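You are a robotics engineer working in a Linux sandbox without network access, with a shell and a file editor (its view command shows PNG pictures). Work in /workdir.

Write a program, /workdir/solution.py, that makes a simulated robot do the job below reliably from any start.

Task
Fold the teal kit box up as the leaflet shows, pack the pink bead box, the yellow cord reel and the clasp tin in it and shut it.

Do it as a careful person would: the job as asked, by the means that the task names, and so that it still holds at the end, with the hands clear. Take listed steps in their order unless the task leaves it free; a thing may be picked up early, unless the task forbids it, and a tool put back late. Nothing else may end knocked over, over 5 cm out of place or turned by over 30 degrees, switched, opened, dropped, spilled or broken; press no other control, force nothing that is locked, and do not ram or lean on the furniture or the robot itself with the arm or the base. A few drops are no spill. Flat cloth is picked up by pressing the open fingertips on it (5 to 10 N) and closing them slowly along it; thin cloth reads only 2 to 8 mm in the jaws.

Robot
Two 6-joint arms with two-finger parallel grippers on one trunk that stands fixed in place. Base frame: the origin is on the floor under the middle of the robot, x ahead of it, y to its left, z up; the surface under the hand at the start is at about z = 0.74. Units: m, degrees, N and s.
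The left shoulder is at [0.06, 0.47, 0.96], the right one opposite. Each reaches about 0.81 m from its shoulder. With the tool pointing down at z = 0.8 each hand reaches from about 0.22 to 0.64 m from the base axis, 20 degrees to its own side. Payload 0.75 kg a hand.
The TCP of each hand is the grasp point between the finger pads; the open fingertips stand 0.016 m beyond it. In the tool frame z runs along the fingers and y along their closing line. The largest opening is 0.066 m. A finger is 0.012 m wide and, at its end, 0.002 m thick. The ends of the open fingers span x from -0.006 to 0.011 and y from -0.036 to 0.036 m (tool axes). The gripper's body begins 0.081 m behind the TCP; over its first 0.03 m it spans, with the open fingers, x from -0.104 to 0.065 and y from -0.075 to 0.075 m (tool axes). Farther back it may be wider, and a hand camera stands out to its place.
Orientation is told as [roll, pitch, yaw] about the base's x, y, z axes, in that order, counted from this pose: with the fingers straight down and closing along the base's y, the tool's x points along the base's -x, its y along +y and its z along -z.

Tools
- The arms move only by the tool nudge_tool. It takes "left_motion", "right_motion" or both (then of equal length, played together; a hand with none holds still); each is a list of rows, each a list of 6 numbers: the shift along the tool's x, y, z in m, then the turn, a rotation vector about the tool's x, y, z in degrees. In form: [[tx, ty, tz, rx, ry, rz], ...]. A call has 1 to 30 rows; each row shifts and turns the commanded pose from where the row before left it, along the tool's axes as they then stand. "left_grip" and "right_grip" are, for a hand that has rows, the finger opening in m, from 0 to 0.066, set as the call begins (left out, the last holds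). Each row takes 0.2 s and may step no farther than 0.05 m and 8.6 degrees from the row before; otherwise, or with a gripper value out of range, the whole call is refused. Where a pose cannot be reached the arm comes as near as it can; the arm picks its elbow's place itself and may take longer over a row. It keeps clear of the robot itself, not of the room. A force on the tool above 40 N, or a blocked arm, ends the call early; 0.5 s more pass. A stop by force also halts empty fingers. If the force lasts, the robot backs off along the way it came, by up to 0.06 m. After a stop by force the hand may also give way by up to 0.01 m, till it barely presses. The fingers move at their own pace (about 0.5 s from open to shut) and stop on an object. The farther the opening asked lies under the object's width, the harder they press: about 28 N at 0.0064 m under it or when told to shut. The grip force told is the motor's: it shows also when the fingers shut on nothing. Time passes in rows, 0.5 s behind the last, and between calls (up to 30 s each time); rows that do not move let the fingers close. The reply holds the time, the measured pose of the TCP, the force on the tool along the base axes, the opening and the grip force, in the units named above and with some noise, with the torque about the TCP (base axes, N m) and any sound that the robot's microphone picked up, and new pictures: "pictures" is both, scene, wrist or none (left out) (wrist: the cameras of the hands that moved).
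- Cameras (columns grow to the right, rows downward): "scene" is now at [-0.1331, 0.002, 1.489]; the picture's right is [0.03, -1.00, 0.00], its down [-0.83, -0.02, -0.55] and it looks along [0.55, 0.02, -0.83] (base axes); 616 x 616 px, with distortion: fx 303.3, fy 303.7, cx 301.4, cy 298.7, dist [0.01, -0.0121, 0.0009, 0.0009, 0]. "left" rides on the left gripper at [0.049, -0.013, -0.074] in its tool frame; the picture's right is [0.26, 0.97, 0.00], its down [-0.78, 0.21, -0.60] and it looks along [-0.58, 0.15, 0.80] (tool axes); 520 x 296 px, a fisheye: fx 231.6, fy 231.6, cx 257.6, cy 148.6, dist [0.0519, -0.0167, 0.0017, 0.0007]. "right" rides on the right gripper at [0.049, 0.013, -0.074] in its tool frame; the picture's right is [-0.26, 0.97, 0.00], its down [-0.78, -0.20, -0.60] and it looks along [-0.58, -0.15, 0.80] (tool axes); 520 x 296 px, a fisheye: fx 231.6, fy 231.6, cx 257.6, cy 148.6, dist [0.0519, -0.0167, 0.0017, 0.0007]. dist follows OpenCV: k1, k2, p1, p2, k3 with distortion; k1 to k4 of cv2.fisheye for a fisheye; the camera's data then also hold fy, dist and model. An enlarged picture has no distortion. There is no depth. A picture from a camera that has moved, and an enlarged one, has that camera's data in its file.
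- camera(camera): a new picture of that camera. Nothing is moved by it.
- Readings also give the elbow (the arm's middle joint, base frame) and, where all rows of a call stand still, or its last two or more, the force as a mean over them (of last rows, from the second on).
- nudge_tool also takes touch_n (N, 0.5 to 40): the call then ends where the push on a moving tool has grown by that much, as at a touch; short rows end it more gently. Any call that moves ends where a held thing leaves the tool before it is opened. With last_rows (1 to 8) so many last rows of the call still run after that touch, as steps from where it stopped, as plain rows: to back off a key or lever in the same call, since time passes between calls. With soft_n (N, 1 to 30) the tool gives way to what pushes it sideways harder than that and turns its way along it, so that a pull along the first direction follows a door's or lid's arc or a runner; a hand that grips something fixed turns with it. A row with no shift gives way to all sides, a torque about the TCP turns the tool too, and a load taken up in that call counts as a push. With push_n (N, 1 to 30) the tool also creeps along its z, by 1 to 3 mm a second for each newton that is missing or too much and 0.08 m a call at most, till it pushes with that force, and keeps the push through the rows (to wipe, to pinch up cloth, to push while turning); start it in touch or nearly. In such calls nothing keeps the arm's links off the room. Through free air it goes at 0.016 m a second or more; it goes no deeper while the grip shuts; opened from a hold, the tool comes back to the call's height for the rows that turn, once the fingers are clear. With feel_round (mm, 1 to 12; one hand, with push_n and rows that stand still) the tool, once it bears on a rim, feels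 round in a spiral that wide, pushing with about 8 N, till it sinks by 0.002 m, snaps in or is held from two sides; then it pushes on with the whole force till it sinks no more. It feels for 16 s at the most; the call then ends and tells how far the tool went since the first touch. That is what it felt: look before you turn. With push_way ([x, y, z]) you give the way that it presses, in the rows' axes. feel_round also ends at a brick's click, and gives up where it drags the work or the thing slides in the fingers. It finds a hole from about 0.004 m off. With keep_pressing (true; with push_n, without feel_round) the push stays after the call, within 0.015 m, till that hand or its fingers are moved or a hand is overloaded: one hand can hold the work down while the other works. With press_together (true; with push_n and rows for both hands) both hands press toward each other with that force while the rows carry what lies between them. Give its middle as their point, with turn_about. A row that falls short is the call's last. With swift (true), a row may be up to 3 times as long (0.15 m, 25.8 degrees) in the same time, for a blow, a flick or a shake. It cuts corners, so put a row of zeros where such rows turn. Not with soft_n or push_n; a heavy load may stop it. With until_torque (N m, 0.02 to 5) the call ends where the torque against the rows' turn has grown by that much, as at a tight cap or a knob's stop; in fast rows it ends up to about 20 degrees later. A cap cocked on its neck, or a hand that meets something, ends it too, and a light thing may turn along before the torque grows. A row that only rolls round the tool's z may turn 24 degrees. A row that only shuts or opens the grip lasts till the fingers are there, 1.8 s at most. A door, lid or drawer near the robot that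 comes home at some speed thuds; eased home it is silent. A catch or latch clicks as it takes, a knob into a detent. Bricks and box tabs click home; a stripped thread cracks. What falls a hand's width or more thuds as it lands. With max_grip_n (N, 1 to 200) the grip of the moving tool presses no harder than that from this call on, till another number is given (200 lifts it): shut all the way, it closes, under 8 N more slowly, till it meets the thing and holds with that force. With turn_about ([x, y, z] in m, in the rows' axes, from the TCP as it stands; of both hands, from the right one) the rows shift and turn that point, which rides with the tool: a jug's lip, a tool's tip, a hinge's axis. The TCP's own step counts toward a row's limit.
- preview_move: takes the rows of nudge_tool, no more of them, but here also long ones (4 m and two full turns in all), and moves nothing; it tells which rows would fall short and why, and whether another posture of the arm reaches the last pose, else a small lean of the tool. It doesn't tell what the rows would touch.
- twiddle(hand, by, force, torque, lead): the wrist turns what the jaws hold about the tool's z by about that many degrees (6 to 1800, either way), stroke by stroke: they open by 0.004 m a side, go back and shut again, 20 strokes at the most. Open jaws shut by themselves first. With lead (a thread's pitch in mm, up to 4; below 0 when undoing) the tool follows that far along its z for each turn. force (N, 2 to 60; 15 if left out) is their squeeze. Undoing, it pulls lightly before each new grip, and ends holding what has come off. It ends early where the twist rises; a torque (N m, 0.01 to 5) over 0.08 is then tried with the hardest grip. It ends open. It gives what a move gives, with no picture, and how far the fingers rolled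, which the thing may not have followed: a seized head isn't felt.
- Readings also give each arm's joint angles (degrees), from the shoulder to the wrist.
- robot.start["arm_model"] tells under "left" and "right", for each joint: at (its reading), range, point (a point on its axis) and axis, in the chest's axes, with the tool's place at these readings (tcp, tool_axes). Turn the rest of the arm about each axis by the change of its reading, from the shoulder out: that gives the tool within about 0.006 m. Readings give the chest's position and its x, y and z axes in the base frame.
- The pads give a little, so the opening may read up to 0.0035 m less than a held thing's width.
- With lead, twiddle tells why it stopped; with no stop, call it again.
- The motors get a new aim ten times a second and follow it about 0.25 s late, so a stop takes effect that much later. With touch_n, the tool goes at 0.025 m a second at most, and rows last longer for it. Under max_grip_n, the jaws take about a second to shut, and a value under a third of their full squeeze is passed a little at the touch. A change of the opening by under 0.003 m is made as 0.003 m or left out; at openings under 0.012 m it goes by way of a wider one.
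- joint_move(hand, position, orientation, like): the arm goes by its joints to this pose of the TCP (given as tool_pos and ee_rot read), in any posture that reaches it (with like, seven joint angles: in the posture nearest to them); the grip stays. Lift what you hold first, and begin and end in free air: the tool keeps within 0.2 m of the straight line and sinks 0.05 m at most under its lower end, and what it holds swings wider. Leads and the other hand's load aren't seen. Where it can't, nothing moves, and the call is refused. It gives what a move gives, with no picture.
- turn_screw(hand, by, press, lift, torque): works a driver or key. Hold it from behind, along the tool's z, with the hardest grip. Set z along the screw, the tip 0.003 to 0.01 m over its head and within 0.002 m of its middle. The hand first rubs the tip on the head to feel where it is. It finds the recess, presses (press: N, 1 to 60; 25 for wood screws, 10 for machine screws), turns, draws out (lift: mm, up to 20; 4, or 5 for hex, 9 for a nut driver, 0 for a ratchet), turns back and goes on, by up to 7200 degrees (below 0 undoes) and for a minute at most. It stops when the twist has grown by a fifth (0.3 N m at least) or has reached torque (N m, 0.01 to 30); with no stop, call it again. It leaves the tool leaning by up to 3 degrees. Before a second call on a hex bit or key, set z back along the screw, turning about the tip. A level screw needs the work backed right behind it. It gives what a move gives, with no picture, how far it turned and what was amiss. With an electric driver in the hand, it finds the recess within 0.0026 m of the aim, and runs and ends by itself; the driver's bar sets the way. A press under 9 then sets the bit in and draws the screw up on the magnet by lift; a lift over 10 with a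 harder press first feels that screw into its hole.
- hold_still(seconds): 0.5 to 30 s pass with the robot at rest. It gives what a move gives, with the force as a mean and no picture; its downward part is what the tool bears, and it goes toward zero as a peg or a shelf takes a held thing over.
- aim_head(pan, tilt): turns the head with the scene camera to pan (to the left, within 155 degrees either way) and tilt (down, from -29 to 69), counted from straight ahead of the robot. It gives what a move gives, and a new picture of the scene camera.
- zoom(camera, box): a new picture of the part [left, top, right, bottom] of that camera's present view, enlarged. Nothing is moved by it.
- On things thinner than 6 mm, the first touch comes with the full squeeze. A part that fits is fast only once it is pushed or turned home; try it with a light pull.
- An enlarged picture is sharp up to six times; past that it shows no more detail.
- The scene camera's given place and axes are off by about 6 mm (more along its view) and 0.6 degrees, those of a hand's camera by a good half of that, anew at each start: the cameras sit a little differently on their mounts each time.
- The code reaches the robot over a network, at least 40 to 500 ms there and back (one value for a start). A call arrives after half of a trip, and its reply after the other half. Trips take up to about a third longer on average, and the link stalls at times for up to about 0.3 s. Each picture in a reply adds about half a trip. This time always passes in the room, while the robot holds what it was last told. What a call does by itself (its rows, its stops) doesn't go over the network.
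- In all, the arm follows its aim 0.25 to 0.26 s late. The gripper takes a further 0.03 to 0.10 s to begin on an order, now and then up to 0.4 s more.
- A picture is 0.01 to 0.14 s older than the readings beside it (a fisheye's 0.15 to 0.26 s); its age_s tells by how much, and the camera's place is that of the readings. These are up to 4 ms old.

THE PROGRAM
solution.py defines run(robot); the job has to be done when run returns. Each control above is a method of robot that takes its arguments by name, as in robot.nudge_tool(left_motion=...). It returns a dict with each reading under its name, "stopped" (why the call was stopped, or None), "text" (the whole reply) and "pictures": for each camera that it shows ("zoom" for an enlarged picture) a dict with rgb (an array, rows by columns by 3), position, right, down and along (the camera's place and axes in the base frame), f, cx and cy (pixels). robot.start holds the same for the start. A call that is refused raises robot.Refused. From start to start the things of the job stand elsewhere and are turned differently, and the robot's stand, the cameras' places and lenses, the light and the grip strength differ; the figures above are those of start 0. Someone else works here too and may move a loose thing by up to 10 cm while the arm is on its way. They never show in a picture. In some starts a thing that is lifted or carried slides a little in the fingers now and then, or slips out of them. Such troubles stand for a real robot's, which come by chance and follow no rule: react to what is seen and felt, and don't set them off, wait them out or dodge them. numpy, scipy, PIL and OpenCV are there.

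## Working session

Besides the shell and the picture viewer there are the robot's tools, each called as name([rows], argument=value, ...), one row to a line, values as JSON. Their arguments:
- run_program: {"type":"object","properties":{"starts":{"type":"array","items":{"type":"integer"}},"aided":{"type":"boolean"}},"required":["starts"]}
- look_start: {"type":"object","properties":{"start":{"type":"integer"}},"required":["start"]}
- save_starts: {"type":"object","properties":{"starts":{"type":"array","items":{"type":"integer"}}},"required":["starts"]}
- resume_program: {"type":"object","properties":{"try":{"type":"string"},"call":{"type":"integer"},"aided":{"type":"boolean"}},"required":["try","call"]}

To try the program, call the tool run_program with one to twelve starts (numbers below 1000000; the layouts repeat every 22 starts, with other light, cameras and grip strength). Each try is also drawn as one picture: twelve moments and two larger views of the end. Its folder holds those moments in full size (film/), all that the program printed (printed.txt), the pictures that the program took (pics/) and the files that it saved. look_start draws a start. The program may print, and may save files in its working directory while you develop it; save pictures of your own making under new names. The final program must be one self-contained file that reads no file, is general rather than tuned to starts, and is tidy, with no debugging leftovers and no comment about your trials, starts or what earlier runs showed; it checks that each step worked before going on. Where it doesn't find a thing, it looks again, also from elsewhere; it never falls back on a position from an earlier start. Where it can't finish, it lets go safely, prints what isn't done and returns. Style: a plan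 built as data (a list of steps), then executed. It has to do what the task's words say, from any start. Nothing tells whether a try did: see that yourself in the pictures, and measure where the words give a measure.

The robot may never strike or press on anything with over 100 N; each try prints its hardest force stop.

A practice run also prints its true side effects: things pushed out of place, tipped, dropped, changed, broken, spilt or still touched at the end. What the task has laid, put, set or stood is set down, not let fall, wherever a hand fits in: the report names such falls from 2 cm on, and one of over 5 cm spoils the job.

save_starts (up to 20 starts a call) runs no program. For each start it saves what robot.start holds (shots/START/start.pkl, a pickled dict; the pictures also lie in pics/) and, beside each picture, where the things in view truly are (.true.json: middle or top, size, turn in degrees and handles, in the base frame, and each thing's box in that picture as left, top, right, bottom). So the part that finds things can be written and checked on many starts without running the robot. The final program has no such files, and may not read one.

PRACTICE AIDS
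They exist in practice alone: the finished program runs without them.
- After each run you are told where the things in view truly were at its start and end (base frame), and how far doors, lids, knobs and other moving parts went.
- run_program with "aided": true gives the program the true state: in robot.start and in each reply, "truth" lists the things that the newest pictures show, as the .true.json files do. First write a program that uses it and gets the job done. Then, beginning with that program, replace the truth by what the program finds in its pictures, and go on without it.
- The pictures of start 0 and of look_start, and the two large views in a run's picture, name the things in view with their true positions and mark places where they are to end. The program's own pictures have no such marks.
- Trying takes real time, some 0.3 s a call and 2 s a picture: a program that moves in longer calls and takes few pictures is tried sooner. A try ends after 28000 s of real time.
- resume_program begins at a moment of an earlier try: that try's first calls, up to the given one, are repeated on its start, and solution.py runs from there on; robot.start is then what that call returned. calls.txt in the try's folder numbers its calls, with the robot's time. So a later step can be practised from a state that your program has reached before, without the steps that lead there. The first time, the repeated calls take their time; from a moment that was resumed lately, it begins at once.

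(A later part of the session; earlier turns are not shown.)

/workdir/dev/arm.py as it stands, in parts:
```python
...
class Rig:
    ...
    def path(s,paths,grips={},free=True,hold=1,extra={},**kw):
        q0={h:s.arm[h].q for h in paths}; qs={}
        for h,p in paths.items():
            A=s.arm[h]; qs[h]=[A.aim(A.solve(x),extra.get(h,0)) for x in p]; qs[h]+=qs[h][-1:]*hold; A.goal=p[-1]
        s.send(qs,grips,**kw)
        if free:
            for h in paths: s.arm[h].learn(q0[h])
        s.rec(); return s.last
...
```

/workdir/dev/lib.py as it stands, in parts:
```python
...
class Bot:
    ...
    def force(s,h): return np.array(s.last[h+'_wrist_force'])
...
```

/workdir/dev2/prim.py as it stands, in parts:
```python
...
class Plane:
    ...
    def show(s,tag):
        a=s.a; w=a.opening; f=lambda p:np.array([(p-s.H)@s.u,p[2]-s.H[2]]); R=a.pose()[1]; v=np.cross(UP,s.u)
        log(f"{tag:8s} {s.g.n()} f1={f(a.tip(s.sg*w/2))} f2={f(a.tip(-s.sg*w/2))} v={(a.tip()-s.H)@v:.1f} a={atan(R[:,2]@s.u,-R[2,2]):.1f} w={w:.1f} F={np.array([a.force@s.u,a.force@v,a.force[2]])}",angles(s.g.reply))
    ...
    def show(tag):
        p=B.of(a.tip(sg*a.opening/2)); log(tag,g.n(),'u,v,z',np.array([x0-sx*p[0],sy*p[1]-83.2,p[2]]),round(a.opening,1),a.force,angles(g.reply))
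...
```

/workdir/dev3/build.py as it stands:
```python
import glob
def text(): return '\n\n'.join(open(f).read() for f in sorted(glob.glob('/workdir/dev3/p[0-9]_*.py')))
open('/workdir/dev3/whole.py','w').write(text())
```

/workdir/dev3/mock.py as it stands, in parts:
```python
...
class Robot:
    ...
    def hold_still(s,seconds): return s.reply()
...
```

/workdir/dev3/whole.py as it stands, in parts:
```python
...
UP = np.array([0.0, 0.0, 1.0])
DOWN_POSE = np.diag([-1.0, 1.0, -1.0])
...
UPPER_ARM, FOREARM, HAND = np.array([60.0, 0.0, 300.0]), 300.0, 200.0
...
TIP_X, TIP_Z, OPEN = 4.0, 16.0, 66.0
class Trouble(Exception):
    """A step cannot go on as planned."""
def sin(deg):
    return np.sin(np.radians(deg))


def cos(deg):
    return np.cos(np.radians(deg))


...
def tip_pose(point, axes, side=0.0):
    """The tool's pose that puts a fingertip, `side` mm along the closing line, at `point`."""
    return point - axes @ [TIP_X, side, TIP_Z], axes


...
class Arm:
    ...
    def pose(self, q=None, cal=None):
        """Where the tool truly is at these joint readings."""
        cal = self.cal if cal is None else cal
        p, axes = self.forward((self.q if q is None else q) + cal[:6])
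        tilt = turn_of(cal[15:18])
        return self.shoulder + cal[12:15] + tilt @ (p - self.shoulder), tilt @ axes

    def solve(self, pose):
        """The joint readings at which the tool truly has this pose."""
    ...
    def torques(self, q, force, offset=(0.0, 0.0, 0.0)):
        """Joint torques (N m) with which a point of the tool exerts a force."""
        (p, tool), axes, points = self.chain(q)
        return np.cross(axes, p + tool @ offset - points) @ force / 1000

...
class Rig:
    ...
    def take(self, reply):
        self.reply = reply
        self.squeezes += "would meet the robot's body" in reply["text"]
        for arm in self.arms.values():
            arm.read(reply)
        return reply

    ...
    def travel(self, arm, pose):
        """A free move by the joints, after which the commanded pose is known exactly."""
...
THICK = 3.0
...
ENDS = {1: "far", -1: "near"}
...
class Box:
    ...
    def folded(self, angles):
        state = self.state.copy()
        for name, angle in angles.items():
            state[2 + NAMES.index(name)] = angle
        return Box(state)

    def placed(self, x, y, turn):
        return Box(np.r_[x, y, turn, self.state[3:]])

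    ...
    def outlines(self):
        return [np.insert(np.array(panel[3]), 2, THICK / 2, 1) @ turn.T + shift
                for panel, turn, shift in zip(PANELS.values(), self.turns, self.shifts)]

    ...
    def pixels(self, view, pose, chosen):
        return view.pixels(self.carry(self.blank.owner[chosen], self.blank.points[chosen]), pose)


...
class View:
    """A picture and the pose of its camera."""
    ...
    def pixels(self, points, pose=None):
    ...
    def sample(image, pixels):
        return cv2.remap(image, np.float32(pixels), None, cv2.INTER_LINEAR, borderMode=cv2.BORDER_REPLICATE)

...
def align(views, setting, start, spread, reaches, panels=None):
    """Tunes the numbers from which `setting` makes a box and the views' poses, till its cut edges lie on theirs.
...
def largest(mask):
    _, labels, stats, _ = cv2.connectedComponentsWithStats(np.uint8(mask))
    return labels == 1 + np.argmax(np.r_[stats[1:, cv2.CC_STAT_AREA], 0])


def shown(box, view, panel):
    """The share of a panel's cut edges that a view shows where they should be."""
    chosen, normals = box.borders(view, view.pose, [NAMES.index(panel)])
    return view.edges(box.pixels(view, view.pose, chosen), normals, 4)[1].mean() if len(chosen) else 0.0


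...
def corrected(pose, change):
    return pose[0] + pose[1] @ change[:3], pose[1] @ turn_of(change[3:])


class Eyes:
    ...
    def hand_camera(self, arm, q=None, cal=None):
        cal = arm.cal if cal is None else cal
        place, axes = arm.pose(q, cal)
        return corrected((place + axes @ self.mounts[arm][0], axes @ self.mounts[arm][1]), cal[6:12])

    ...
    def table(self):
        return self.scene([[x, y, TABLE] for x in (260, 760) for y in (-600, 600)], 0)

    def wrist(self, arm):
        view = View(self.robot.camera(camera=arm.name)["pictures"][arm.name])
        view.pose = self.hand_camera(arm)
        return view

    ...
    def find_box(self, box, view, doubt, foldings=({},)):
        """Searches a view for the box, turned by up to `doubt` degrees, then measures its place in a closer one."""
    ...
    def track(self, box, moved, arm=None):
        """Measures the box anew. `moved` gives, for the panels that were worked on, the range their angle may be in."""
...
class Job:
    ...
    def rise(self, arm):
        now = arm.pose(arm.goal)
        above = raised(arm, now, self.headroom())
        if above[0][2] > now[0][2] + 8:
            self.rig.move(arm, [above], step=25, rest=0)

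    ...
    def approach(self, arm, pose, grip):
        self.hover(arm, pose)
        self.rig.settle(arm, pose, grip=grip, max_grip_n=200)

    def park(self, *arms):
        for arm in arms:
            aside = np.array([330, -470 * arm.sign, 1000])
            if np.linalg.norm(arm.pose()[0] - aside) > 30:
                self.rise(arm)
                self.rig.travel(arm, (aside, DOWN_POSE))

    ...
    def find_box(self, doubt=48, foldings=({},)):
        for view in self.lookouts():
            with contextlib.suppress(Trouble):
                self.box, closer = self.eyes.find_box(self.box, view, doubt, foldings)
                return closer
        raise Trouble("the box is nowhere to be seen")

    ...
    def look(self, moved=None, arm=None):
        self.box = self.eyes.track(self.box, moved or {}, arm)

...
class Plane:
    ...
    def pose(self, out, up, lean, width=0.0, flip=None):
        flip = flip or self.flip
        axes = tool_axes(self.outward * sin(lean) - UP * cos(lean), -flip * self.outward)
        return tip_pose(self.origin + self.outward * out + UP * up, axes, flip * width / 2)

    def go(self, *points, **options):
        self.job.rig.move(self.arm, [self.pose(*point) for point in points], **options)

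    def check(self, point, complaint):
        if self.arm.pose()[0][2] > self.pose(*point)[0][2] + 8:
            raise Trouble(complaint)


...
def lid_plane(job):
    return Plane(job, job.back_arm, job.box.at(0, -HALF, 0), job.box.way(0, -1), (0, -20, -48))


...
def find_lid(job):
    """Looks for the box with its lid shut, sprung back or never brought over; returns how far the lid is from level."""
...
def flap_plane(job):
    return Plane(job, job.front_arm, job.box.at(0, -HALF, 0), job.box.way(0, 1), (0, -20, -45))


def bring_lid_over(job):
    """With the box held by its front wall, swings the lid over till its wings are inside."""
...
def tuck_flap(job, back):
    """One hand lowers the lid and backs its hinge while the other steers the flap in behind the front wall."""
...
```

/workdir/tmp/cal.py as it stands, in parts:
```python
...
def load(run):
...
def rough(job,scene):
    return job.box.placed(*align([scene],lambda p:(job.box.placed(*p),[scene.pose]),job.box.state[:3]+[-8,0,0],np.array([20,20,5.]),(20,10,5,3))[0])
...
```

View /workdir/tmp/a.png

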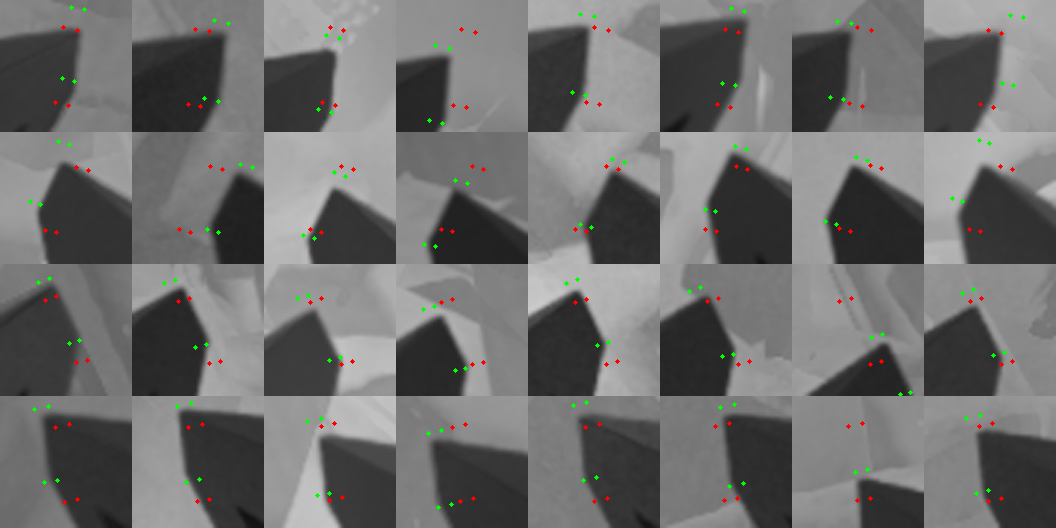

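```bash
cd /workdir && cat > tmp/fing2.py <<'E'
import sys; sys.path.insert(0,'/workdir/tmp')
from cal import *
from scipy.optimize import least_squares
def corners(L,m,views):
    im=np.sort([v.rgb[...,1] for v in views],0)[-2]; out=[]
    grid=np.stack(np.meshgrid(*[np.arange(-30,30,.25)]*2),-1)
    for s in(-1,1):
        a,b=L.pixels(np.array([[-1.5,s*33.5,16],[-2.5,s*33.1,16.4]]),m); patch=View.sample(im,a+grid)
        dark=largest(patch<np.percentile(patch,[5,70]).mean()); pts=grid[dark]; out.append(a+pts[np.argmax(pts@(b-a))])
    return np.array(out)
D=[]
for run in sorted(glob.glob('runs/079_*'))+sorted(glob.glob('runs/07[0-8]_*')):
    try: job,scene,shots=load(run)
    except Exception: continue
    if len(shots)<20: continue
    for a in job.arms:
        L=job.eyes.lenses[a]; m=job.eyes.mounts[a]; D.append((run[5:],a.name,L,m,a.cal[6:12].copy(),corners(L,m,[v for b,_,v in shots if b is a])))
P=lambda p:np.array([[p[0],-p[1],p[2]],p])
res=lambda p:np.concatenate([(L.pixels(P(p),corrected(m,c))-k).ravel() for _,_,L,m,c,k in D])
p=least_squares(res,[-1.5,33.5,16],loss='soft_l1').x; print(len(D),p.round(2))
seen=set()
for run,n,L,m,c,k in D:
    r=least_squares(lambda t:(L.pixels(P(p),corrected(m,np.r_[t,0,0,0]))-k).ravel(),np.zeros(3))
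    if (run[3:],n) not in seen: print(run,n[0],r.x,'diff',r.x-c[:3],'res %.1f'%abs(r.fun).max())
    seen.add((run[3:],n))
E
python3 tmp/fing2.py
```

```text
36 [-9.9 36.4  2.3]
079_start1 l [ 0.   0.9 -3.3] diff [-0.7 -4.4  2.5] res 0.4
079_start1 r [1.6 0.9 0.2] diff [-0.3 -1.8  3. ] res 1.2
079_start12 l [-4.4  0.9  1.8] diff [-1.3  0.6 -1.4] res 1.6
079_start12 r [1.6 0.9 2.2] diff [ 0.1 -1.6  1. ] res 1.4
079_start19 l [ 0.2  1.  -3.8] diff [-0.7  2.1 -2.8] res 0.6
079_start19 r [ 1.8  0.8 -0.6] diff [ 0.   0.4 -0.6] res 1.0
079_start2 l [ 2.1  1.  -2.6] diff [-0.8  3.2 -4. ] res 0.6
079_start2 r [ 3.6  0.8 -3.7] diff [ 0.8  1.7 -2.7] res 0.4
079_start4 l [0.3 0.9 4.4] diff [-0.5  0.7 -0.1] res 1.8
079_start4 r [1.7 0.8 1.6] diff [ 0.5 -1.9  1.9] res 1.3
079_start5 l [-0.5  1.   0.4] diff [-0.7 -1.9  1.6] res 1.3
079_start5 r [0.6 0.8 4.9] diff [ 0.  -0.1 -0.6] res 1.9
079_start6 l [ 2.1  1.  -0.4] diff [-0.   1.  -1.2] res 1.0
079_start6 r [ -2.3   0.9 -14.9] diff [ 1.3  6.2 -7.5] res 1.2
079_start7 l [ 1.   0.9 -3.1] diff [ 1.9 -4.6  7.7] res 0.5
079_start7 r [ 1.6  0.8 -0.2] diff [-0.6 -0.2  0.6] res 1.0
072_start0 l [-2.7  0.9  1. ] diff [-0.6 -1.7  2.1] res 1.2
072_start0 r [  0.3   1.  -13.2] diff [ 0.4  4.2 -5. ] res 0.8
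077_start17 l [-0.1  1.2  5.6] diff [-0.3  2.  -2.2] res 2.7
077_start17 r [-0.2  1.  -8.7] diff [-0.7 -0.8  0.2] res 0.4
077_start9 l [-3.3  0.9 -4.3] diff [-0.6  2.6 -3.6] res 0.3
077_start9 r [ 3.7  0.8 -0.7] diff [ 0.7  3.3 -4.1] res 0.9
```

```bash
cd /workdir && sed -i 's/\[\[-1.5,s\*33.5,16\],\[-2.5,s\*33.1,16.4\]\]/[[9.5,s*33.5,16],[10.5,s*33.1,16.4]]/; s/least_squares(res,\[-1.5,33.5,16\]/least_squares(res,[9.5,33.5,16]/' tmp/fing2.py && python3 tmp/fing2.py
```

```text
36 [ 7.7 34.  16.9]
079_start1 l [ 0.5  3.  -4.9] diff [-0.2 -2.3  1. ] res 0.0
079_start1 r [ 1.7  3.9 -1.7] diff [-0.1  1.2  1.1] res 0.0
079_start12 l [-3.9  0.3  2.6] diff [-0.7 -0.1 -0.6] res 0.0
079_start12 r [1.9 3.6 0.1] diff [ 0.4  1.2 -1.2] res 0.7
079_start19 l [ 0.7 -1.5 -0.7] diff [-0.1 -0.5  0.4] res 0.5
079_start19 r [ 1.2 -0.1  0.6] diff [-0.5 -0.5  0.6] res 0.3
079_start2 l [ 2.7 -2.2  1.1] diff [-0.2 -0.  -0.3] res 0.2
079_start2 r [ 3.1 -0.3 -2.2] diff [ 0.3  0.6 -1.1] res 1.0
079_start4 l [0.4 0.3 5.3] diff [-0.3  0.1  0.8] res 0.3
079_start4 r [1.9 2.9 0.6] diff [0.7 0.3 0.8] res 0.1
079_start5 l [-0.9  4.3 -2.6] diff [-1.1  1.4 -1.4] res 0.4
079_start5 r [0.9 1.5 4.5] diff [ 0.3  0.6 -1.1] res 0.2
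079_start6 l [ 2.4  1.5 -0.3] diff [ 0.3  1.4 -1.1] res 0.1
079_start6 r [-3.2 -4.6 -8.2] diff [ 0.4  0.7 -0.7] res 0.4
079_start7 l [ 1.   2.6 -4.7] diff [ 1.9 -2.9  6. ] res 0.7
079_start7 r [1.3 0.5 0.3] diff [-0.9 -0.5  1.1] res 0.1
072_start0 l [-2.5  3.6 -1.2] diff [-0.4  1.1 -0.1] res 0.1
072_start0 r [-0.3 -2.7 -8.5] diff [-0.2  0.5 -0.4] res 0.7
077_start17 l [-0.1 -0.6  8. ] diff [-0.3  0.2  0.1] res 0.3
077_start17 r [-1.   1.6 -8.7] diff [-1.5 -0.1  0.3] res 0.2
077_start9 l [-2.6 -1.5 -1.5] diff [ 0.1  0.2 -0.9] res 0.1
077_start9 r [ 3.3 -1.8  3.4] diff [ 0.2  0.6 -0. ] res 0.7
```

```bash
cd /workdir && python3 - <<'E'
import sys; sys.path.insert(0,'dev'); from sub import sub
sub('p1','from scipy.signal import fftconvolve\n','from scipy.optimize import least_squares\nfrom scipy.signal import fftconvolve\n')
sub('p4','''def corrected(pose, change):''','''FINGER_CORNERS = np.array([[7.7, -34.0, 16.9], [7.7, 34.0, 16.9]])


def corrected(pose, change):''')
sub('p4','''    def calibrate(self, box, scene, shots):''','''    def mount_error(self, arm, views):
        """How far a hand's camera sits from its given place, told by where its views show the open fingertips."""
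        lens, mount, corners = self.lenses[arm], self.mounts[arm], []
        fingers = np.sort([view.rgb[..., 1] for view in views], 0)[-2]
        window = np.stack(np.meshgrid(*[np.arange(-34, 34, 0.25)] * 2), -1)
        for corner in FINGER_CORNERS:
            middle, beyond = lens.pixels(np.array([corner, corner + [1, -0.4 * np.sign(corner[1]), 0.4]]), mount)
            patch = View.sample(fingers, middle + window)
            dark = window[largest(patch < np.percentile(patch, [5, 70]).mean())]
            corners.append(middle + dark[np.argmax(dark @ (beyond - middle))])
        fit = least_squares(lambda shift: (lens.pixels(FINGER_CORNERS, corrected(mount, np.r_[shift, 0, 0, 0])) - corners).ravel(),
                            np.zeros(3))
        if abs(fit.fun).max() > 3:
            raise Trouble(f"the {arm.name} camera does not show its fingertips")
        return fit.x

    def calibrate(self, box, scene, shots):''')
sub('p4','''        per_arm = np.repeat([1.0, 2.5, 2.5, 0.3, 4.0, 0.4], 3)
        spread = np.r_[20, 20, 2, 6, 6, 10, 0.6, 0.6, 0.6, per_arm, per_arm]
        start = np.r_[box.state[:3], np.zeros(42)]
''','''        per_arm = np.repeat([1.0, 2.5, 0.2, 0.3, 4.0, 0.4], 3)
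        spread = np.r_[20, 20, 2, 6, 6, 10, 0.6, 0.6, 0.6, per_arm, per_arm]
        start = np.r_[box.state[:3], np.zeros(42)]
        for arm, cal in zip(arms, start[9:].reshape(2, -1)):
            cal[6:9] = self.mount_error(arm, [view for owner, _, view in shots if owner is arm])
''')
E
python3 dev3/build.py; cat > tmp/cal2.py <<'E'
import sys; sys.path.insert(0,'/workdir/tmp')
from cal import *
for run in sorted(glob.glob('runs/079_*')):
    job,scene,shots=load(run); old=[a.cal.copy() for a in job.arms]
    q=[a.solve(tip_pose(np.array([400,90*-a.sign,743]),DOWN_POSE)) for a in job.arms]
    box,fits=job.eyes.calibrate(rough(job,scene),scene,shots)
    print(run[-7:],box.state[:3]-job.box.state[:3],(100*np.percentile(fits[1:],[0,25,50,75])).round(),'tip moves',*[a.pose(k)[0]-a.pose(k,o)[0] for a,k,o in zip(job.arms,q,old)])
E
python3 tmp/cal2.py
```

```text
_start1 [-1.1 -0.1 -0.1] [18. 29. 43. 55.] tip moves [-0.6  0.8  0.8] [-0.8 -0.1  0.1]
start12 [1.5 0.8 0.1] [47. 53. 59. 67.] tip moves [ 1.3 -0.2 -1.2] [ 1.4  0.9 -2.6]
start19 [ 0.6  0.4 -0. ] [31. 44. 49. 58.] tip moves [-0.1  0.1  0.1] [0.3 0.4 0.4]
_start2 [ 0.9 -0.4 -0.1] [41. 52. 57. 67.] tip moves [ 0.4  0.6 -1.2] [ 1.2 -0.7 -1.6]
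_start4 [-0.7 -0.6 -0. ] [22. 39. 51. 64.] tip moves [-0.9  0.4  0.2] [-0.7 -1.1  0.8]
_start5 [0.2 0.4 0.1] [47. 60. 64. 70.] tip moves [ 0.8 -0.6 -2. ] [-0.3  0.6 -1.8]
_start6 [ 0.4  0.7 -0. ] [50. 64. 69. 72.] tip moves [-0.   0.6 -2.1] [ 0.7  0.9 -0.9]
_start7 [ 1.9  0.2 -0.1] [ 8. 33. 47. 61.] tip moves [ 0.9 -0.5  4. ] [1.  0.1 0.5]
```

```bash
cd /workdir && cat > tmp/cal3.py <<'E'
import sys; sys.path.insert(0,'/workdir/tmp')
from cal import *
G=lambda a,q:a.torques(q,UP,(0,0,-.7*HAND))
def run(job,scene,shots,kind):
    e=job.eyes; arms=list(job.rig.arms.values()); box=rough(job,scene); qs=[q for _,q,_ in shots]
    feats=[]
    for i,(a,q,_) in enumerate(shots):
        m=np.mean([k for b,k,_ in shots if b is a],0); g=G(a,q); prev=shots[i-1][1] if i and shots[i-1][0] is a else q
        feats.append({'none':np.zeros((1,6)),'grav':[g/[1,.2,.2,.1,.1,1]],'sgn':[np.tanh(g/.003)],'dir':[np.sign(q-prev)],'gain':[(q-m)/60],'ecc':[sin(q),cos(q)],'ecc2':[sin(2*q),cos(2*q)]}[kind])
    feats=np.array(feats); K=feats.shape[1]
    def setting(n):
        cals=dict(zip(arms,n[9:].reshape(2,-1)))
        return box.placed(*n[:3]),[corrected(scene.pose,n[3:9])]+[e.hand_camera(a,q+(f*cals[a][18:].reshape(K,6)).sum(0),cals[a][:18]) for (a,q,_),f in zip(shots,feats)]
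    per=np.r_[np.repeat([1,2.5,.2,.3,4,.4],3),[.6]*6*K]; start=np.r_[box.state[:3],np.zeros(6+2*len(per))]
    for a,c in zip(arms,start[9:].reshape(2,-1)): c[6:9]=e.mount_error(a,[v for b,_,v in shots if b is a])
    n,f=align([scene]+[s[2] for s in shots],setting,start,np.r_[20,20,2,6,6,10,.6,.6,.6,per,per],(40,25,14,7,4,2.5,2.5))
    return f,n[9:].reshape(2,-1)
for r in sys.argv[1:]:
    job,scene,shots=load('runs/079_start'+r)
    for kind in('none','grav','sgn','dir','gain','ecc','ecc2'):
        f,c=run(job,scene,shots,kind); print(r,kind,(100*np.percentile(f[1:],[0,25,50,75])).round(),*(c[:,18:] if kind in('grav','sgn','dir','gain') else []))
E
python3 tmp/cal3.py 7 1 4
```

```text
7 none [ 6. 33. 46. 61.]
7 grav [16. 45. 55. 63.] [ 0.  -0.2 -0.8 -3.  -1.6  0. ] [ 0.  -0.1 -0.9 -0.2 -0.5  0. ]
7 sgn [14. 46. 52. 63.] [ 0.  -0.5  0.  -0.9 -0.2  0. ] [ 0.  -0.5  0.2 -0.3 -0.2  0. ]
7 dir [20. 48. 59. 69.] [-0.1 -0.2 -0.3 -0.5 -0.4 -0.7] [-0.1 -0.1 -0.2 -0.2 -0.2 -0.1]
7 gain [19. 44. 52. 61.] [-1.  -0.3 -0.5 -1.  -0.9  0. ] [-0.5 -0.6 -0.7 -0.3 -0.6 -0.1]
7 ecc [19. 44. 54. 63.]
7 ecc2 [20. 49. 58. 64.]
1 none [18. 28. 44. 55.]
1 grav [17. 41. 52. 60.] [ 0.   0.4 -1.3 -1.  -0.9  0. ] [ 0.  -0.1 -1.  -0.5 -0.4  0. ]
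1 sgn [16. 36. 48. 61.] [ 0.   0.2  0.1 -0.3 -0.3  0. ] [ 0.  -0.4  0.1  0.1 -0.2  0. ]
1 dir [20. 45. 54. 64.] [-0.1 -0.1 -0.2 -0.4 -0.2 -0.1] [-0.1 -0.3 -0.4 -0.6 -0.5 -1.3]
1 gain [25. 38. 52. 59.] [-0.4 -1.6 -1.1 -0.3 -0.8 -0.1] [-0.7 -0.8 -1.1 -0.6 -0.8 -0.3]
1 ecc [26. 40. 52. 60.]
1 ecc2 [26. 42. 53. 62.]
4 none [23. 38. 51. 64.]
4 grav [33. 47. 56. 66.] [ 0.   0.  -0.8 -1.1  0.1  0. ] [ 0.   0.  -0.6 -1.  -0.3  0. ]
4 sgn [33. 44. 54. 65.] [ 0.  -0.3  0.2 -0.2 -0.   0. ] [ 0.  -0.1 -0.  -0.2 -0.1  0. ]
4 dir [35. 51. 60. 68.] [-0.1 -0.1 -0.2 -0.3 -0.1 -0.4] [ 0.  -0.1 -0.1 -0.2 -0.1 -0.2]
4 gain [31. 51. 56. 66.] [-0.3 -0.6 -0.6 -0.4 -0.3 -0.1] [-0.1 -0.2 -0.4 -0.5 -0.4  0. ]
4 ecc [30. 52. 58. 66.]
4 ecc2 [26. 50. 57. 65.]
```

```bash
cd /workdir && cat > tmp/cal4.py <<'E'
import sys; sys.path.insert(0,'/workdir/tmp')
from cal import *
G=lambda a,q:a.torques(q,UP,(0,0,-.7*HAND))/[1,.2,.2,.1,.1,1]
def run(job,scene,shots,sd,sg):
    e=job.eyes; arms=list(job.rig.arms.values()); box=rough(job,scene); feats=[]
    for i,(a,q,_) in enumerate(shots):
        prev=shots[i-1][1] if i and shots[i-1][0] is a else a.solve((np.array([330,-470*a.sign,1000]),DOWN_POSE))
        feats.append([np.clip((q-prev)/1.,-1,1),G(a,q)])
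    feats=np.array(feats); K=2
    def setting(n):
        cals=dict(zip(arms,n[9:].reshape(2,-1)))
        return box.placed(*n[:3]),[corrected(scene.pose,n[3:9])]+[e.hand_camera(a,q+(f*cals[a][18:].reshape(K,6)).sum(0),cals[a][:18]) for (a,q,_),f in zip(shots,feats)]
    per=np.r_[np.repeat([1,2.5,.2,.3,4,.4],3),[sd]*6,[sg]*6]; start=np.r_[box.state[:3],np.zeros(6+2*len(per))]
    for a,c in zip(arms,start[9:].reshape(2,-1)): c[6:9]=e.mount_error(a,[v for b,_,v in shots if b is a])
    n,f=align([scene]+[s[2] for s in shots],setting,start,np.r_[20,20,2,6,6,10,.6,.6,.6,per,per],(40,25,14,7,4,2.5,2.5))
    b=box.placed(*n[:3]); c=n[9:].reshape(2,-1); out=[]
    for a,k in zip(arms,c):
        q=a.solve(tip_pose(np.array([400,90*-a.sign,743]),DOWN_POSE)); p,R=a.pose(q+G(a,q)*k[24:],k[:18]); out.append(p+R@[TIP_X,0,TIP_Z]-[400,-90*a.sign,743]-(b.middle-job.box.middle))
    return f,c,out
for r in sys.argv[1:]:
    job,scene,shots=load('runs/079_start'+r)
    for sd,sg in((.001,.001),(.4,.001),(.4,1.)):
        f,c,o=run(job,scene,shots,sd,sg); print(r,(100*np.percentile(f[1:],[0,25,50,75])).round(),*o,*(c[:,18:] if sg>.1 else []))
E
python3 tmp/cal4.py 7 1 4 6 12 | sed 's/  */ /g'
```

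```text
7 [ 6. 33. 46. 61.] [-0.7 -0.8 3.9] [-0.8 -0.1 0.5]
7 [19. 52. 58. 66.] [-0.3 -0. 5.6] [-0.9 -0.1 0.8]
7 [22. 51. 61. 67.] [0. 0.2 7. ] [-0.8 0.1 1.5] [-0.1 0. 0. -0.5 -0.1 -0.2 0. 0.1 -1.2 -0.2 -1.5 0. ] [-0.1 -0.1 -0.2 -0.2 -0.2 -0. 0. -0. -0.2 -0.6 -0.5 0. ]
1 [18. 28. 44. 55.] [0.6 1. 0.8] [0.2 0.1 0.1]
1 [25. 45. 53. 64.] [-0.1 0.3 1.8] [0.6 0.4 0.2]
1 [31. 50. 56. 63.] [1. 0. 3.4] [0.5 0.3 1.6] [-0.1 -0.1 -0.2 -0.5 -0.2 -0.4 0. 0.3 -1.4 1.2 -0.1 0. ] [-0.1 -0.3 -0.3 -0.4 -0.2 -0.3 0. -0.1 -1.2 -0.8 -0.7 0. ]
4 [23. 38. 51. 64.] [-0.1 1. 0.2] [ 0.1 -0.6 0.8]
4 [26. 52. 61. 67.] [0.5 1.4 0.6] [ 0.1 -0.5 0.7]
4 [39. 52. 61. 68.] [0.3 1.1 1.3] [ 0.1 -0. 1.3] [-0.1 -0.1 -0.1 -0.2 -0.1 -0.2 0. -0.1 -0.5 -0.2 -0.2 0. ] [-0. 0. -0. -0.1 -0.1 -0. 0. 0. -0.3 -0.7 -0.3 0. ]
6 [50. 64. 69. 72.] [-0.4 -0. -2.1] [ 0.3 0.2 -0.9]
6 [51. 65. 68. 72.] [-0.5 -0. -2.1] [ 0.1 0.2 -0.8]
6 [52. 65. 68. 71.] [-0.5 -0.1 -2. ] [ 0.3 0.2 -0.4] [-0. -0. -0.1 -0.1 -0. -0.1 0. 0. -0.1 0.3 -0.1 0. ] [ 0. -0. -0. -0. -0.1 -0.1 0. 0.1 -0.2 -0.2 -0.3 0. ]
12 [47. 53. 60. 67.] [-0.2 -0.9 -1.2] [-0.1 0.1 -2.6]
12 [46. 53. 60. 67.] [-0. -1.1 -1. ] [-0.2 0.3 -2.2]
12 [47. 53. 60. 67.] [-0.2 -1.1 -0.9] [-0.1 0.2 -2.2] [ 0. -0. -0. -0. 0. -0. 0. -0.1 0.2 -0.5 0.1 0. ] [-0. 0. -0. -0.1 -0. -0.1 0. 0.1 -0.2 0.4 -0.1 0. ]
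```

```bash
cd /workdir && cp dev3/whole.py tmp/whole_079b.py && python3 - <<'E'
import sys; sys.path.insert(0,'dev'); from sub import sub
sub('p1','''        self.cal = np.zeros(18)
''','''        self.cal = np.zeros(24)  # errors of the joints' zeros, the camera's pose and the arm's pose; the joints' play
''')
sub('p4','''    def hand_camera(self, arm, q=None, cal=None):
        cal = arm.cal if cal is None else cal
        place, axes = arm.pose(q, cal)
''','''    def hand_camera(self, arm, q, way, cal):
        place, axes = arm.pose(q - way * cal[18:], cal)
''')
sub('p4','''        view.pose = self.hand_camera(arm)
''','''        view.pose = self.hand_camera(arm, arm.q, arm.way, arm.cal)
''')
sub('p4','''from pictures (arm, joints, view) of''','''from pictures (arm, joints, their last way, view) of''')
sub('p4','''            poses = [self.hand_camera(arm, q, cals[arm]) for arm, q, _ in shots]''','''            poses = [self.hand_camera(arm, q, way, cals[arm]) for arm, q, way, _ in shots]''')
sub('p4','''np.repeat([1.0, 2.5, 0.2, 0.3, 4.0, 0.4], 3)''','''np.repeat([1.0, 2.5, 0.2, 0.3, 4.0, 0.4, 0.15, 0.3], 3)''')
sub('p4','''np.zeros(42)]''','''np.zeros(len(spread) - 3)]''')
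sub('p4','''[view for owner, _, view in shots if owner is arm]''','''[shot[-1] for shot in shots if shot[0] is arm]''')
sub('p4','''[shot[2] for shot in shots]''','''[shot[-1] for shot in shots]''')
sub('p4','''(40, 25, 14, 7, 4, 2.5))''','''(40, 25, 14, 7, 4, 2.5, 2.5))''')
sub('p5','''camera = job.eyes.hand_camera(arm, q)''','''camera = job.eyes.hand_camera(arm, q, 0, arm.cal)''')
sub('p5','''shots.append((arm, arm.q, job.eyes.wrist(arm)))''','''shots.append((arm, arm.q, arm.way, job.eyes.wrist(arm)))''')
sub('p5','''    def park(self, *arms):
        for arm in arms:
            aside = np.array([330, -470 * arm.sign, 1000])
            if np.linalg.norm(arm.pose()[0] - aside) > 30:
                self.rise(arm)
                self.rig.travel(arm, (aside, DOWN_POSE))
''','''    def park(self, *arms):
        for arm in arms:
            if at_work(arm):
                self.rise(arm)
                self.rig.travel(arm, (resting_place(arm), DOWN_POSE))
''')
sub('p5','''class Job:''','''def resting_place(arm):
    return np.array([330, -470 * arm.sign, 1000])


def at_work(arm):
    return np.linalg.norm(arm.pose()[0] - resting_place(arm)) > 30


class Job:''')
# strokes
sub('p6','''    plane.go((planted, THICK, start, OPEN), force=-push * UP, rest=0)
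    if np''','''    plane.go((planted, THICK, start, OPEN), force=-push * UP, rest=2, push_n=push - 4)
    if np''')
sub('p6','''    light, first = push + 13 - max(13, arm.force[2]), min(OPEN, arm.opening + 4)''','''    hold = 8 if angle < 18 else 13
    light, first = push + hold - max(hold, arm.force[2]), min(OPEN, arm.opening + 4)''')
sub('p6','''np.clip(arm.force[2] - 11, -3, 8)''','''np.clip(arm.force[2] + 2 - hold, -3, 8)''')
# shut
sub('p6','''def find_lid(job):
    """Looks for the box with its lid shut, sprung back or never brought over; returns how far the lid is from level."""
    loose = min(job.box["flap"], 72)
    job.find_box(16, [{"back wall": wall, "lid": lid, "flap": flap}
                      for wall, lid, flap in ((88, 92, 86), (80, 75, 86), (49, 40, loose), (30, 0, loose))])
    job.look({panel: (job.box[panel] - 15, min(job.box[panel] + 15, 92)) for panel in ("back wall", "lid")})
    return 180 - job.box["back wall"] - job.box["lid"]
''','''def find_lid(job):
    """Measures the back wall and the lid, which may have sprung back; returns how far the lid is from level."""
    job.look({"back wall": (24, 90), "lid": (0, 93)})
    if job.box["back wall"] + job.box["lid"] < 150:
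        job.look({"flap": (51, 90)})
    return 180 - job.box["back wall"] - job.box["lid"]
''')
sub('p6','''def shut(job):
    if find_lid(job) > 35:
        tuck_flap(job, bring_lid_over(job))
    else:
        job.approach(job.front_arm, flap_plane(job).pose(148, 125, -45), 0)
    front = flap_plane(job)
    for height in (66, 58, 53):
        front.go((148, height, -45), step=4, force=-3 * UP)
    front.check((148, 51, -45), "the lid does not go down")
    front.go((148, 75, -45), (225, 120, -45), step=12)
    job.park(job.back_arm, job.front_arm)
    job.rig.take(job.rig.robot.hold_still(seconds=3))
    job.box = job.box.folded({"back wall": 88, "lid": 93, "flap": 86})
    view = job.find_box(0)
    if min(shown(job.box, view, f"{end} side") for end in ENDS.values()) < 0.75:
        raise Trouble("the lid does not stay down between the sides")''','''def press_lid(job):
    front = flap_plane(job)
    for height in (66, 58, 53):
        front.go((148, height, -45), step=4, force=-3 * UP)
    front.check((148, 51, -45), "the lid does not go down")
    front.go((148, 75, -45), step=12)


def leave_lid(job):
    """Draws each hand back to its own side, where the lid cannot catch on it if it springs open."""
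    for plane, point in ((flap_plane(job), (230, 120, -45)), (lid_plane(job), (205, 100, -48, 62))):
        if at_work(plane.arm):
            with contextlib.suppress(Trouble):
                plane.go(point, step=15)
    job.box = job.box.folded({"back wall": 52, "lid": 45, "flap": 72})
    job.park(job.back_arm, job.front_arm)


def is_shut(job):
    """Whether the lid lies down between the sides, so that their top edges show."""
    box = job.box.folded({"back wall": 88, "lid": 93, "flap": 86})
    with contextlib.suppress(Trouble):
        box, view = job.eyes.find_box(box, job.eyes.table(), 8)
        return min(shown(box, view, f"{end} side") for end in ENDS.values()) > 0.75
    return False


def shut(job):
    job.park(*job.arms)
    try:
        if find_lid(job) > 30:
            tuck_flap(job, bring_lid_over(job))
        else:
            job.approach(job.front_arm, flap_plane(job).pose(148, 125, -45), 0)
        press_lid(job)
    finally:
        leave_lid(job)
    job.rig.take(job.rig.robot.hold_still(seconds=3))
    if not is_shut(job):
        raise Trouble("the lid does not stay down between the sides")''')
sub('p6','''    job.look({"lid": (45, 72)})
''','''    job.look({"lid": (45, 72), "flap": (54, 84)})
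''')
E
python3 dev3/build.py; cat dev3/mock.py | head -60; ls runs/08[01]*/ ; ls runs/079_start2/pics | tail -12 | tr '\n' ' '; tail -12 runs/079_start2/log.txt | cut -c1-150
```

```text
"""dry run without the simulator: kinematics only, ideal box"""
import sys,pickle,time,traceback; sys.path.insert(0,'/workdir/dev3')
import whole as W
from whole import *
np.set_printoptions(precision=0,suppress=True,linewidth=200)
LAY=pickle.load(open('/workdir/tmp/layouts.pkl','rb'))
def seg(a,b,n=6): return np.linspace(a,b,n)
BODY=np.vstack([seg([-40,-78,-74],[-40,78,-74]),seg([25,-78,-74],[25,78,-74]),seg([-40,-78,-109],[-40,78,-109]),seg([25,-78,-109],[25,78,-109]),[[65,-20,-72],[65,20,-72],[65,0,-92]],seg([-105,-25,-99],[-105,25,-99],3),seg([-105,-25,-144],[-105,25,-144],3),seg([-70,0,-99],[-70,0,-144],2),seg([0,0,-110],[0,0,-230])])
class Robot:
    class Refused(Exception): pass
    def __init__(s,n):
        s.start=pickle.load(open(f'/workdir/shots/{n}/start.pkl','rb')); s.A={h:Arm(h) for h in('left','right')}; s.calls=0; s.rows=0; s.worst={}; s.step=''; s.held=None; s.job=None
        for a in s.A.values(): a.read(s.start); a.cmd=a.forward(a.q); a.w=66
    def note(s,k,v):
        if v<s.worst.get(k,(1e9,))[0]: s.worst[k]=(round(v),s.step+':%d'%[f.lineno for f in traceback.extract_stack() if 'whole' in f.filename][0])
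    def pts(s,a):
        p,R=a.forward(a.q); f=np.array([[4,sd*(a.w/2+b*.3),16-b] for sd in(1,-1) for b in range(0,80,15)]); _,_,P=a.chain(a.q)
        h=p+np.vstack([BODY,f])@R.T; up=UP*max(0,TABLE+2-h[len(BODY):,2].min()); return h+up,seg(P[2],P[3],8)+up
    def check(s,a,travel):
        (h1,f1),(h2,f2)=[s.pts(b) for b in s.A.values()]; d=lambda x,y:np.linalg.norm(x[:,None]-y,axis=2).min()
        s.note('hands'+' shut'*('shut' in s.step),min(d(h1,h2),d(h1,f2)-30,d(f1,h2)-30,d(f1,f2)-60)); J=s.job
        if J and J.near:
            s.note('leaflet'+'T'*travel,J.room(a.forward(a.q))); h=s.pts(a)[0]
            s.note('body z',h[:len(BODY),2].min()-TABLE)
            if travel and 'measure' not in s.step:
                o=np.vstack([seg(p,q,10) for ol in J.box.outlines() for p,q in zip(ol,np.roll(ol,1,0))]); s.note('boxT',d(h,o))
            if travel: s.note('zT',h[:,2].min()-TABLE)
            s.note('platform',min([p[0] for p in h if p[2]<840]+[999]))
    def actual(s,a,q): return q-SLACK-SAG*a.torques(q,UP,(0,0,-140.))
    def reply(s):
        r={'stopped':None,'text':'click','t':s.calls}; s.calls+=1
        for h,a in s.A.items():
            p,R=a.forward(a.q); r.update({h+'_tool_pos':list(p/1000),h+'_ee_rot':list(Rotation.from_matrix(R@DOWN_POSE).as_euler('xyz',degrees=True)),h+'_joint angles':list(np.insert(a.q,2,0)),h+'_wrist_force':[0,0,12.],h+'_opening':a.w/1000})
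        return r
    def joint_move(s,hand,position,orientation,like):
        a=s.A[hand]; q=np.delete(like,2); a.cmd=a.forward(q)
        for a.q in np.linspace(a.q,s.actual(a,q),10): s.check(a,True)
        return s.reply()
    def nudge_tool(s,**k):
        H=[h for h in s.A if h+'_motion' in k]; assert len({len(k[h+'_motion']) for h in H})==1 and len(k[H[0]+'_motion'])<=30
        for i in range(len(k[H[0]+'_motion'])):
          for h in H:
            a=s.A[h]; r=k[h+'_motion'][i]
            if h+'_grip' in k: a.w=max(1000*k[h+'_grip'],s.held or 0)
            assert np.linalg.norm(r[:3])<=.05 and np.linalg.norm(r[3:])<=8.6; s.rows+=1
            a.cmd=(a.cmd[0]+a.cmd[1]@r[:3]*1000,a.cmd[1]@turn_of(r[3:])); a.q=s.actual(a,a.inverse(a.cmd)); s.check(a,False)
        if len(H)==2: s.job.box=s.job.box.placed(*s.goal)
        return s.reply()
    def hold_still(s,seconds): return s.reply()
class FakeView:
    def from_above(s,h):
        n,f,e=s.B; x,y=GROUND[...,0],GROUND[...,1]; t=(x>n)&(x<n+480)&(y>-620)&(y<560)&~((x>f)&(y>e[0])&(y<e[1]))
        for c,_ in s.I.values(): t&=np.hypot(x-c[0],y-c[1])>35
        return {'table':t,'teal':t&False}
def go(n,verbose=False,jitter=None):
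    L=LAY[n]; rb=Robot(n); T={}; I={k:(v[0].copy(),v[1]) for k,v in L['items'].items()}; V=FakeView(); near,foot,ends=L['bounds']; mid=np.mean(ends); V.B=(near,foot,(min(ends[0],mid-150),max(ends[1],min(mid+150,170)))); V.I=I; pics=[0]; moves=[]
    if jitter is not None:
        for k in I: I[k]=(I[k][0]+np.r_[jitter.uniform(-60,60,2),0],jitter.uniform(0,180))
    class Eyes(W.RealEyes):
        def __init__(s,rig):
runs/080_start12/:
calls.txt
film
film.png
job_0002.pkl
log.txt
pics
printed.txt
solution.py
tr_0005.pkl
tr_0010.pkl
tr_0022.pkl

runs/081_start2/:
calls.txt
film
film.png
job_0002.pkl
log.txt
pics
printed.txt
solution.py
tr_0005.pkl
tr_0010.pkl
tr_0025.pkl
955_zoom.json 955_zoom.png 957_zoom.json 957_zoom.png 958_zoom.json 958_zoom.png 959_zoom.json 959_zoom.png 964_zoom.json 964_zoom.png 980_zoom.json 980_zoom.png    items #894 tin [370.  18.] err [6. 1.] z12
## done: pack the clasp tin
=== 17 shut the lid #895 t=1336 real=728
   find #897 [395.1  61.8   0.6] err [ 3.1 -1.5 -0.1] wt=90(82) iw=90(97)
   look 85 #898 [395.   61.3   0.4] err [ 3.  -2.  -0.3] wt=90(82) iw=90(97) bw=32 lid=-1(-1)
   look 86 #903 [395.4  62.4   0.8] err [ 3.2 -2.  -0. ] wt=90(84) iw=90(95)
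   look 45 #918 [394.1  64.3   1.5] err [ 3.1 -5.4  0.2] lid=58(58)
## trouble (shut the lid): the lid does not go down
## trouble (shut the lid): the box is nowhere to be seen
## trouble (shut the lid): the box is nowhere to be seen
## trouble (shut the lid): the box is nowhere to be seen
GAVE UP
```

```bash
cd /workdir && python3 - <<'E'
import sys; sys.path.insert(0,'dev'); from sub import sub
sub('p5','''        self.flat, self.items, self.laden = {}, {}, None
''','''        self.flat, self.items, self.laden = {}, {}, None
        self.foldings = [{}]
''')
sub('p5','''    def find_box(self, doubt=48, foldings=({},)):''','''    def find_box(self, doubt=48):''')
sub('p5','''self.eyes.find_box(self.box, view, doubt, foldings)''','''self.eyes.find_box(self.box, view, doubt, self.foldings)''')
sub('p6','''    job.box = job.box.folded({"back wall": 52, "lid": 45, "flap": 72})
    job.park(job.back_arm, job.front_arm)
''','''    job.box, job.foldings = job.box.folded(SPRUNG), [SHUT, AJAR, SPRUNG, OPEN_WIDE]
    job.park(job.back_arm, job.front_arm)
''')
sub('p6','''    box = job.box.folded({"back wall": 88, "lid": 93, "flap": 86})
    with contextlib.suppress(Trouble):
        box, view = job.eyes.find_box(box, job.eyes.table(), 8)
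        return min(shown(box, view, f"{end} side") for end in ENDS.values()) > 0.75
    return False
''','''    box = job.eyes.track(job.box.folded(SHUT), {})
    view = job.eyes.scene(np.vstack(box.outlines()))
    return min(shown(box, view, f"{end} side") for end in ENDS.values()) > 0.75
''')
sub('p6','''class Plane:''','''SHUT, AJAR, SPRUNG, OPEN_WIDE = ({"back wall": wall, "lid": lid, "flap": flap}
                                 for wall, lid, flap in ((88, 93, 86), (82, 78, 80), (52, 45, 72), (33, 0, 72)))


class Plane:''')
E
python3 dev3/build.py; for d in runs/079_start{1,4,5,6,7,19,12} runs/08[01]*; do echo $d; sed -n '/=== 17/,$p' $d/log.txt | grep -E "look|find|misfit|trouble|=== end" | sed 's/wt=90([0-9]*)//; s/iw=90([0-9]*)//; s/  */ /g' | cut -c1-110| tail -5; ls $d/pics | grep zoom.png | tail -3 | tr '\n' ' '; echo; done
```

```text
runs/079_start1
 look 51 #984 [395.7 -62.7 181.3] err [ 0.7 -2.3 -0.7] lid=53(52)
 find #1016 [396.4 -61.1 181.4] err [ 1.4 -4.4 -0.6]
 misfit 1.00
 misfit 0.94
=== end #1017 t=1356 real=775
994_zoom.png 996_zoom.png 997_zoom.png 
runs/079_start4
 look 44 #1027 [399.4 72.7 0.5] err [-0.6 -1.3 0.5] lid=54(54)
 find #1059 [400. 75.4 -0. ] err [0. 4.7 0.6] 
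 misfit 0.98
 misfit 0.93
=== end #1060 t=1493 real=815
968_zoom.png 977_zoom.png 987_zoom.png 
runs/079_start5
 look 43 #912 [405.2 56.4 -0.5] err [-2.1 -2.6 0.5] lid=57(57)
 find #944 [405.8 57.1 -1.3] err [-1.2 3.4 0.7]
 misfit 0.90
 misfit 0.88
=== end #945 t=1562 real=839
957_zoom.png 963_zoom.png 976_zoom.png 
runs/079_start6
 look 55 #916 [405. 63.6 -1. ] err [-4. -3.7 -0.3] lid=60(59)
 find #948 [405.3 63.8 -1.5] err [-3.7 -1.9 -0.1]
 misfit 0.85
 misfit 0.88
=== end #949 t=1442 real=782
956_zoom.png 962_zoom.png 979_zoom.png 
runs/079_start7
 look 46 #1291 [408.5 58.1 -1.1] err [1.5 0.5 0.2] lid=54(54) fbe=86(90)
 find #1323 [410.9 62.7 -1.9] err [1.9 6.5 0.1] 
 misfit 0.98
 misfit 0.95
=== end #1324 t=1716 real=950
946_zoom.png 964_zoom.png 988_zoom.png 
runs/079_start19
 look 47 #1070 [389.2 63. -0.6] err [ 1.2 -3.7 0.7] lid=55(55) fbe=85(90)
 find #1102 [388.7 66.9 -0.8] err [1.7 2.7 0.5]
 misfit 0.98
 misfit 0.94
=== end #1103 t=1535 real=873
956_zoom.png 969_zoom.png 980_zoom.png 
runs/079_start12
 look 51 #1001 [402.2 77.9 2.1] err [ 3.2 -6.8 -0.6] bw=88 lid=92 flap=86(76)
 find #1012 [402.2 80.8 2.1] err [ 3.1 -3.9 -0.6] flap=86(76)
 misfit 0.56
 misfit 0.79
## trouble (shut the lid): the lid does not stay down between the sides
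973_zoom.png 978_zoom.png 993_zoom.png 
runs/080_start12
 find #4 [395. 61.6 1.4] err [3. 0.4 1.4] lid=0(10)
 look 76 #5 [395.4 55.5 -0.3] err [ 3.4 -5.7 -0.3] bw=28 lid=10(10)
 look 77 #10 [396.3 55.9 0. ] err [ 3.9 -5.7 -0.3] 
 look 41 #22 [395.1 58.3 0.7] err [ 3.8 -9.4 -0.3] lid=57(58)
## trouble (shut the lid): the lid does not go down
975_zoom.png 980_zoom.png 993_zoom.png 
runs/081_start2
 find #4 [395.1 61.7 0.6] err [ 3.1 -1.5 -0.1] 
 look 86 #5 [395. 61.2 0.4] err [ 3. -2. -0.3] bw=31 lid=-1(-1)
 look 70 #10 [397.4 62.3 1.6] err [ 5.6 -1.1 1.1]
 look 45 #25 [394. 64.6 0.9] err [ 3.3 -5.4 -0.1] lid=58(58)
## trouble (shut the lid): the lid does not go down
961_zoom.png 966_zoom.png 982_zoom.png 
```

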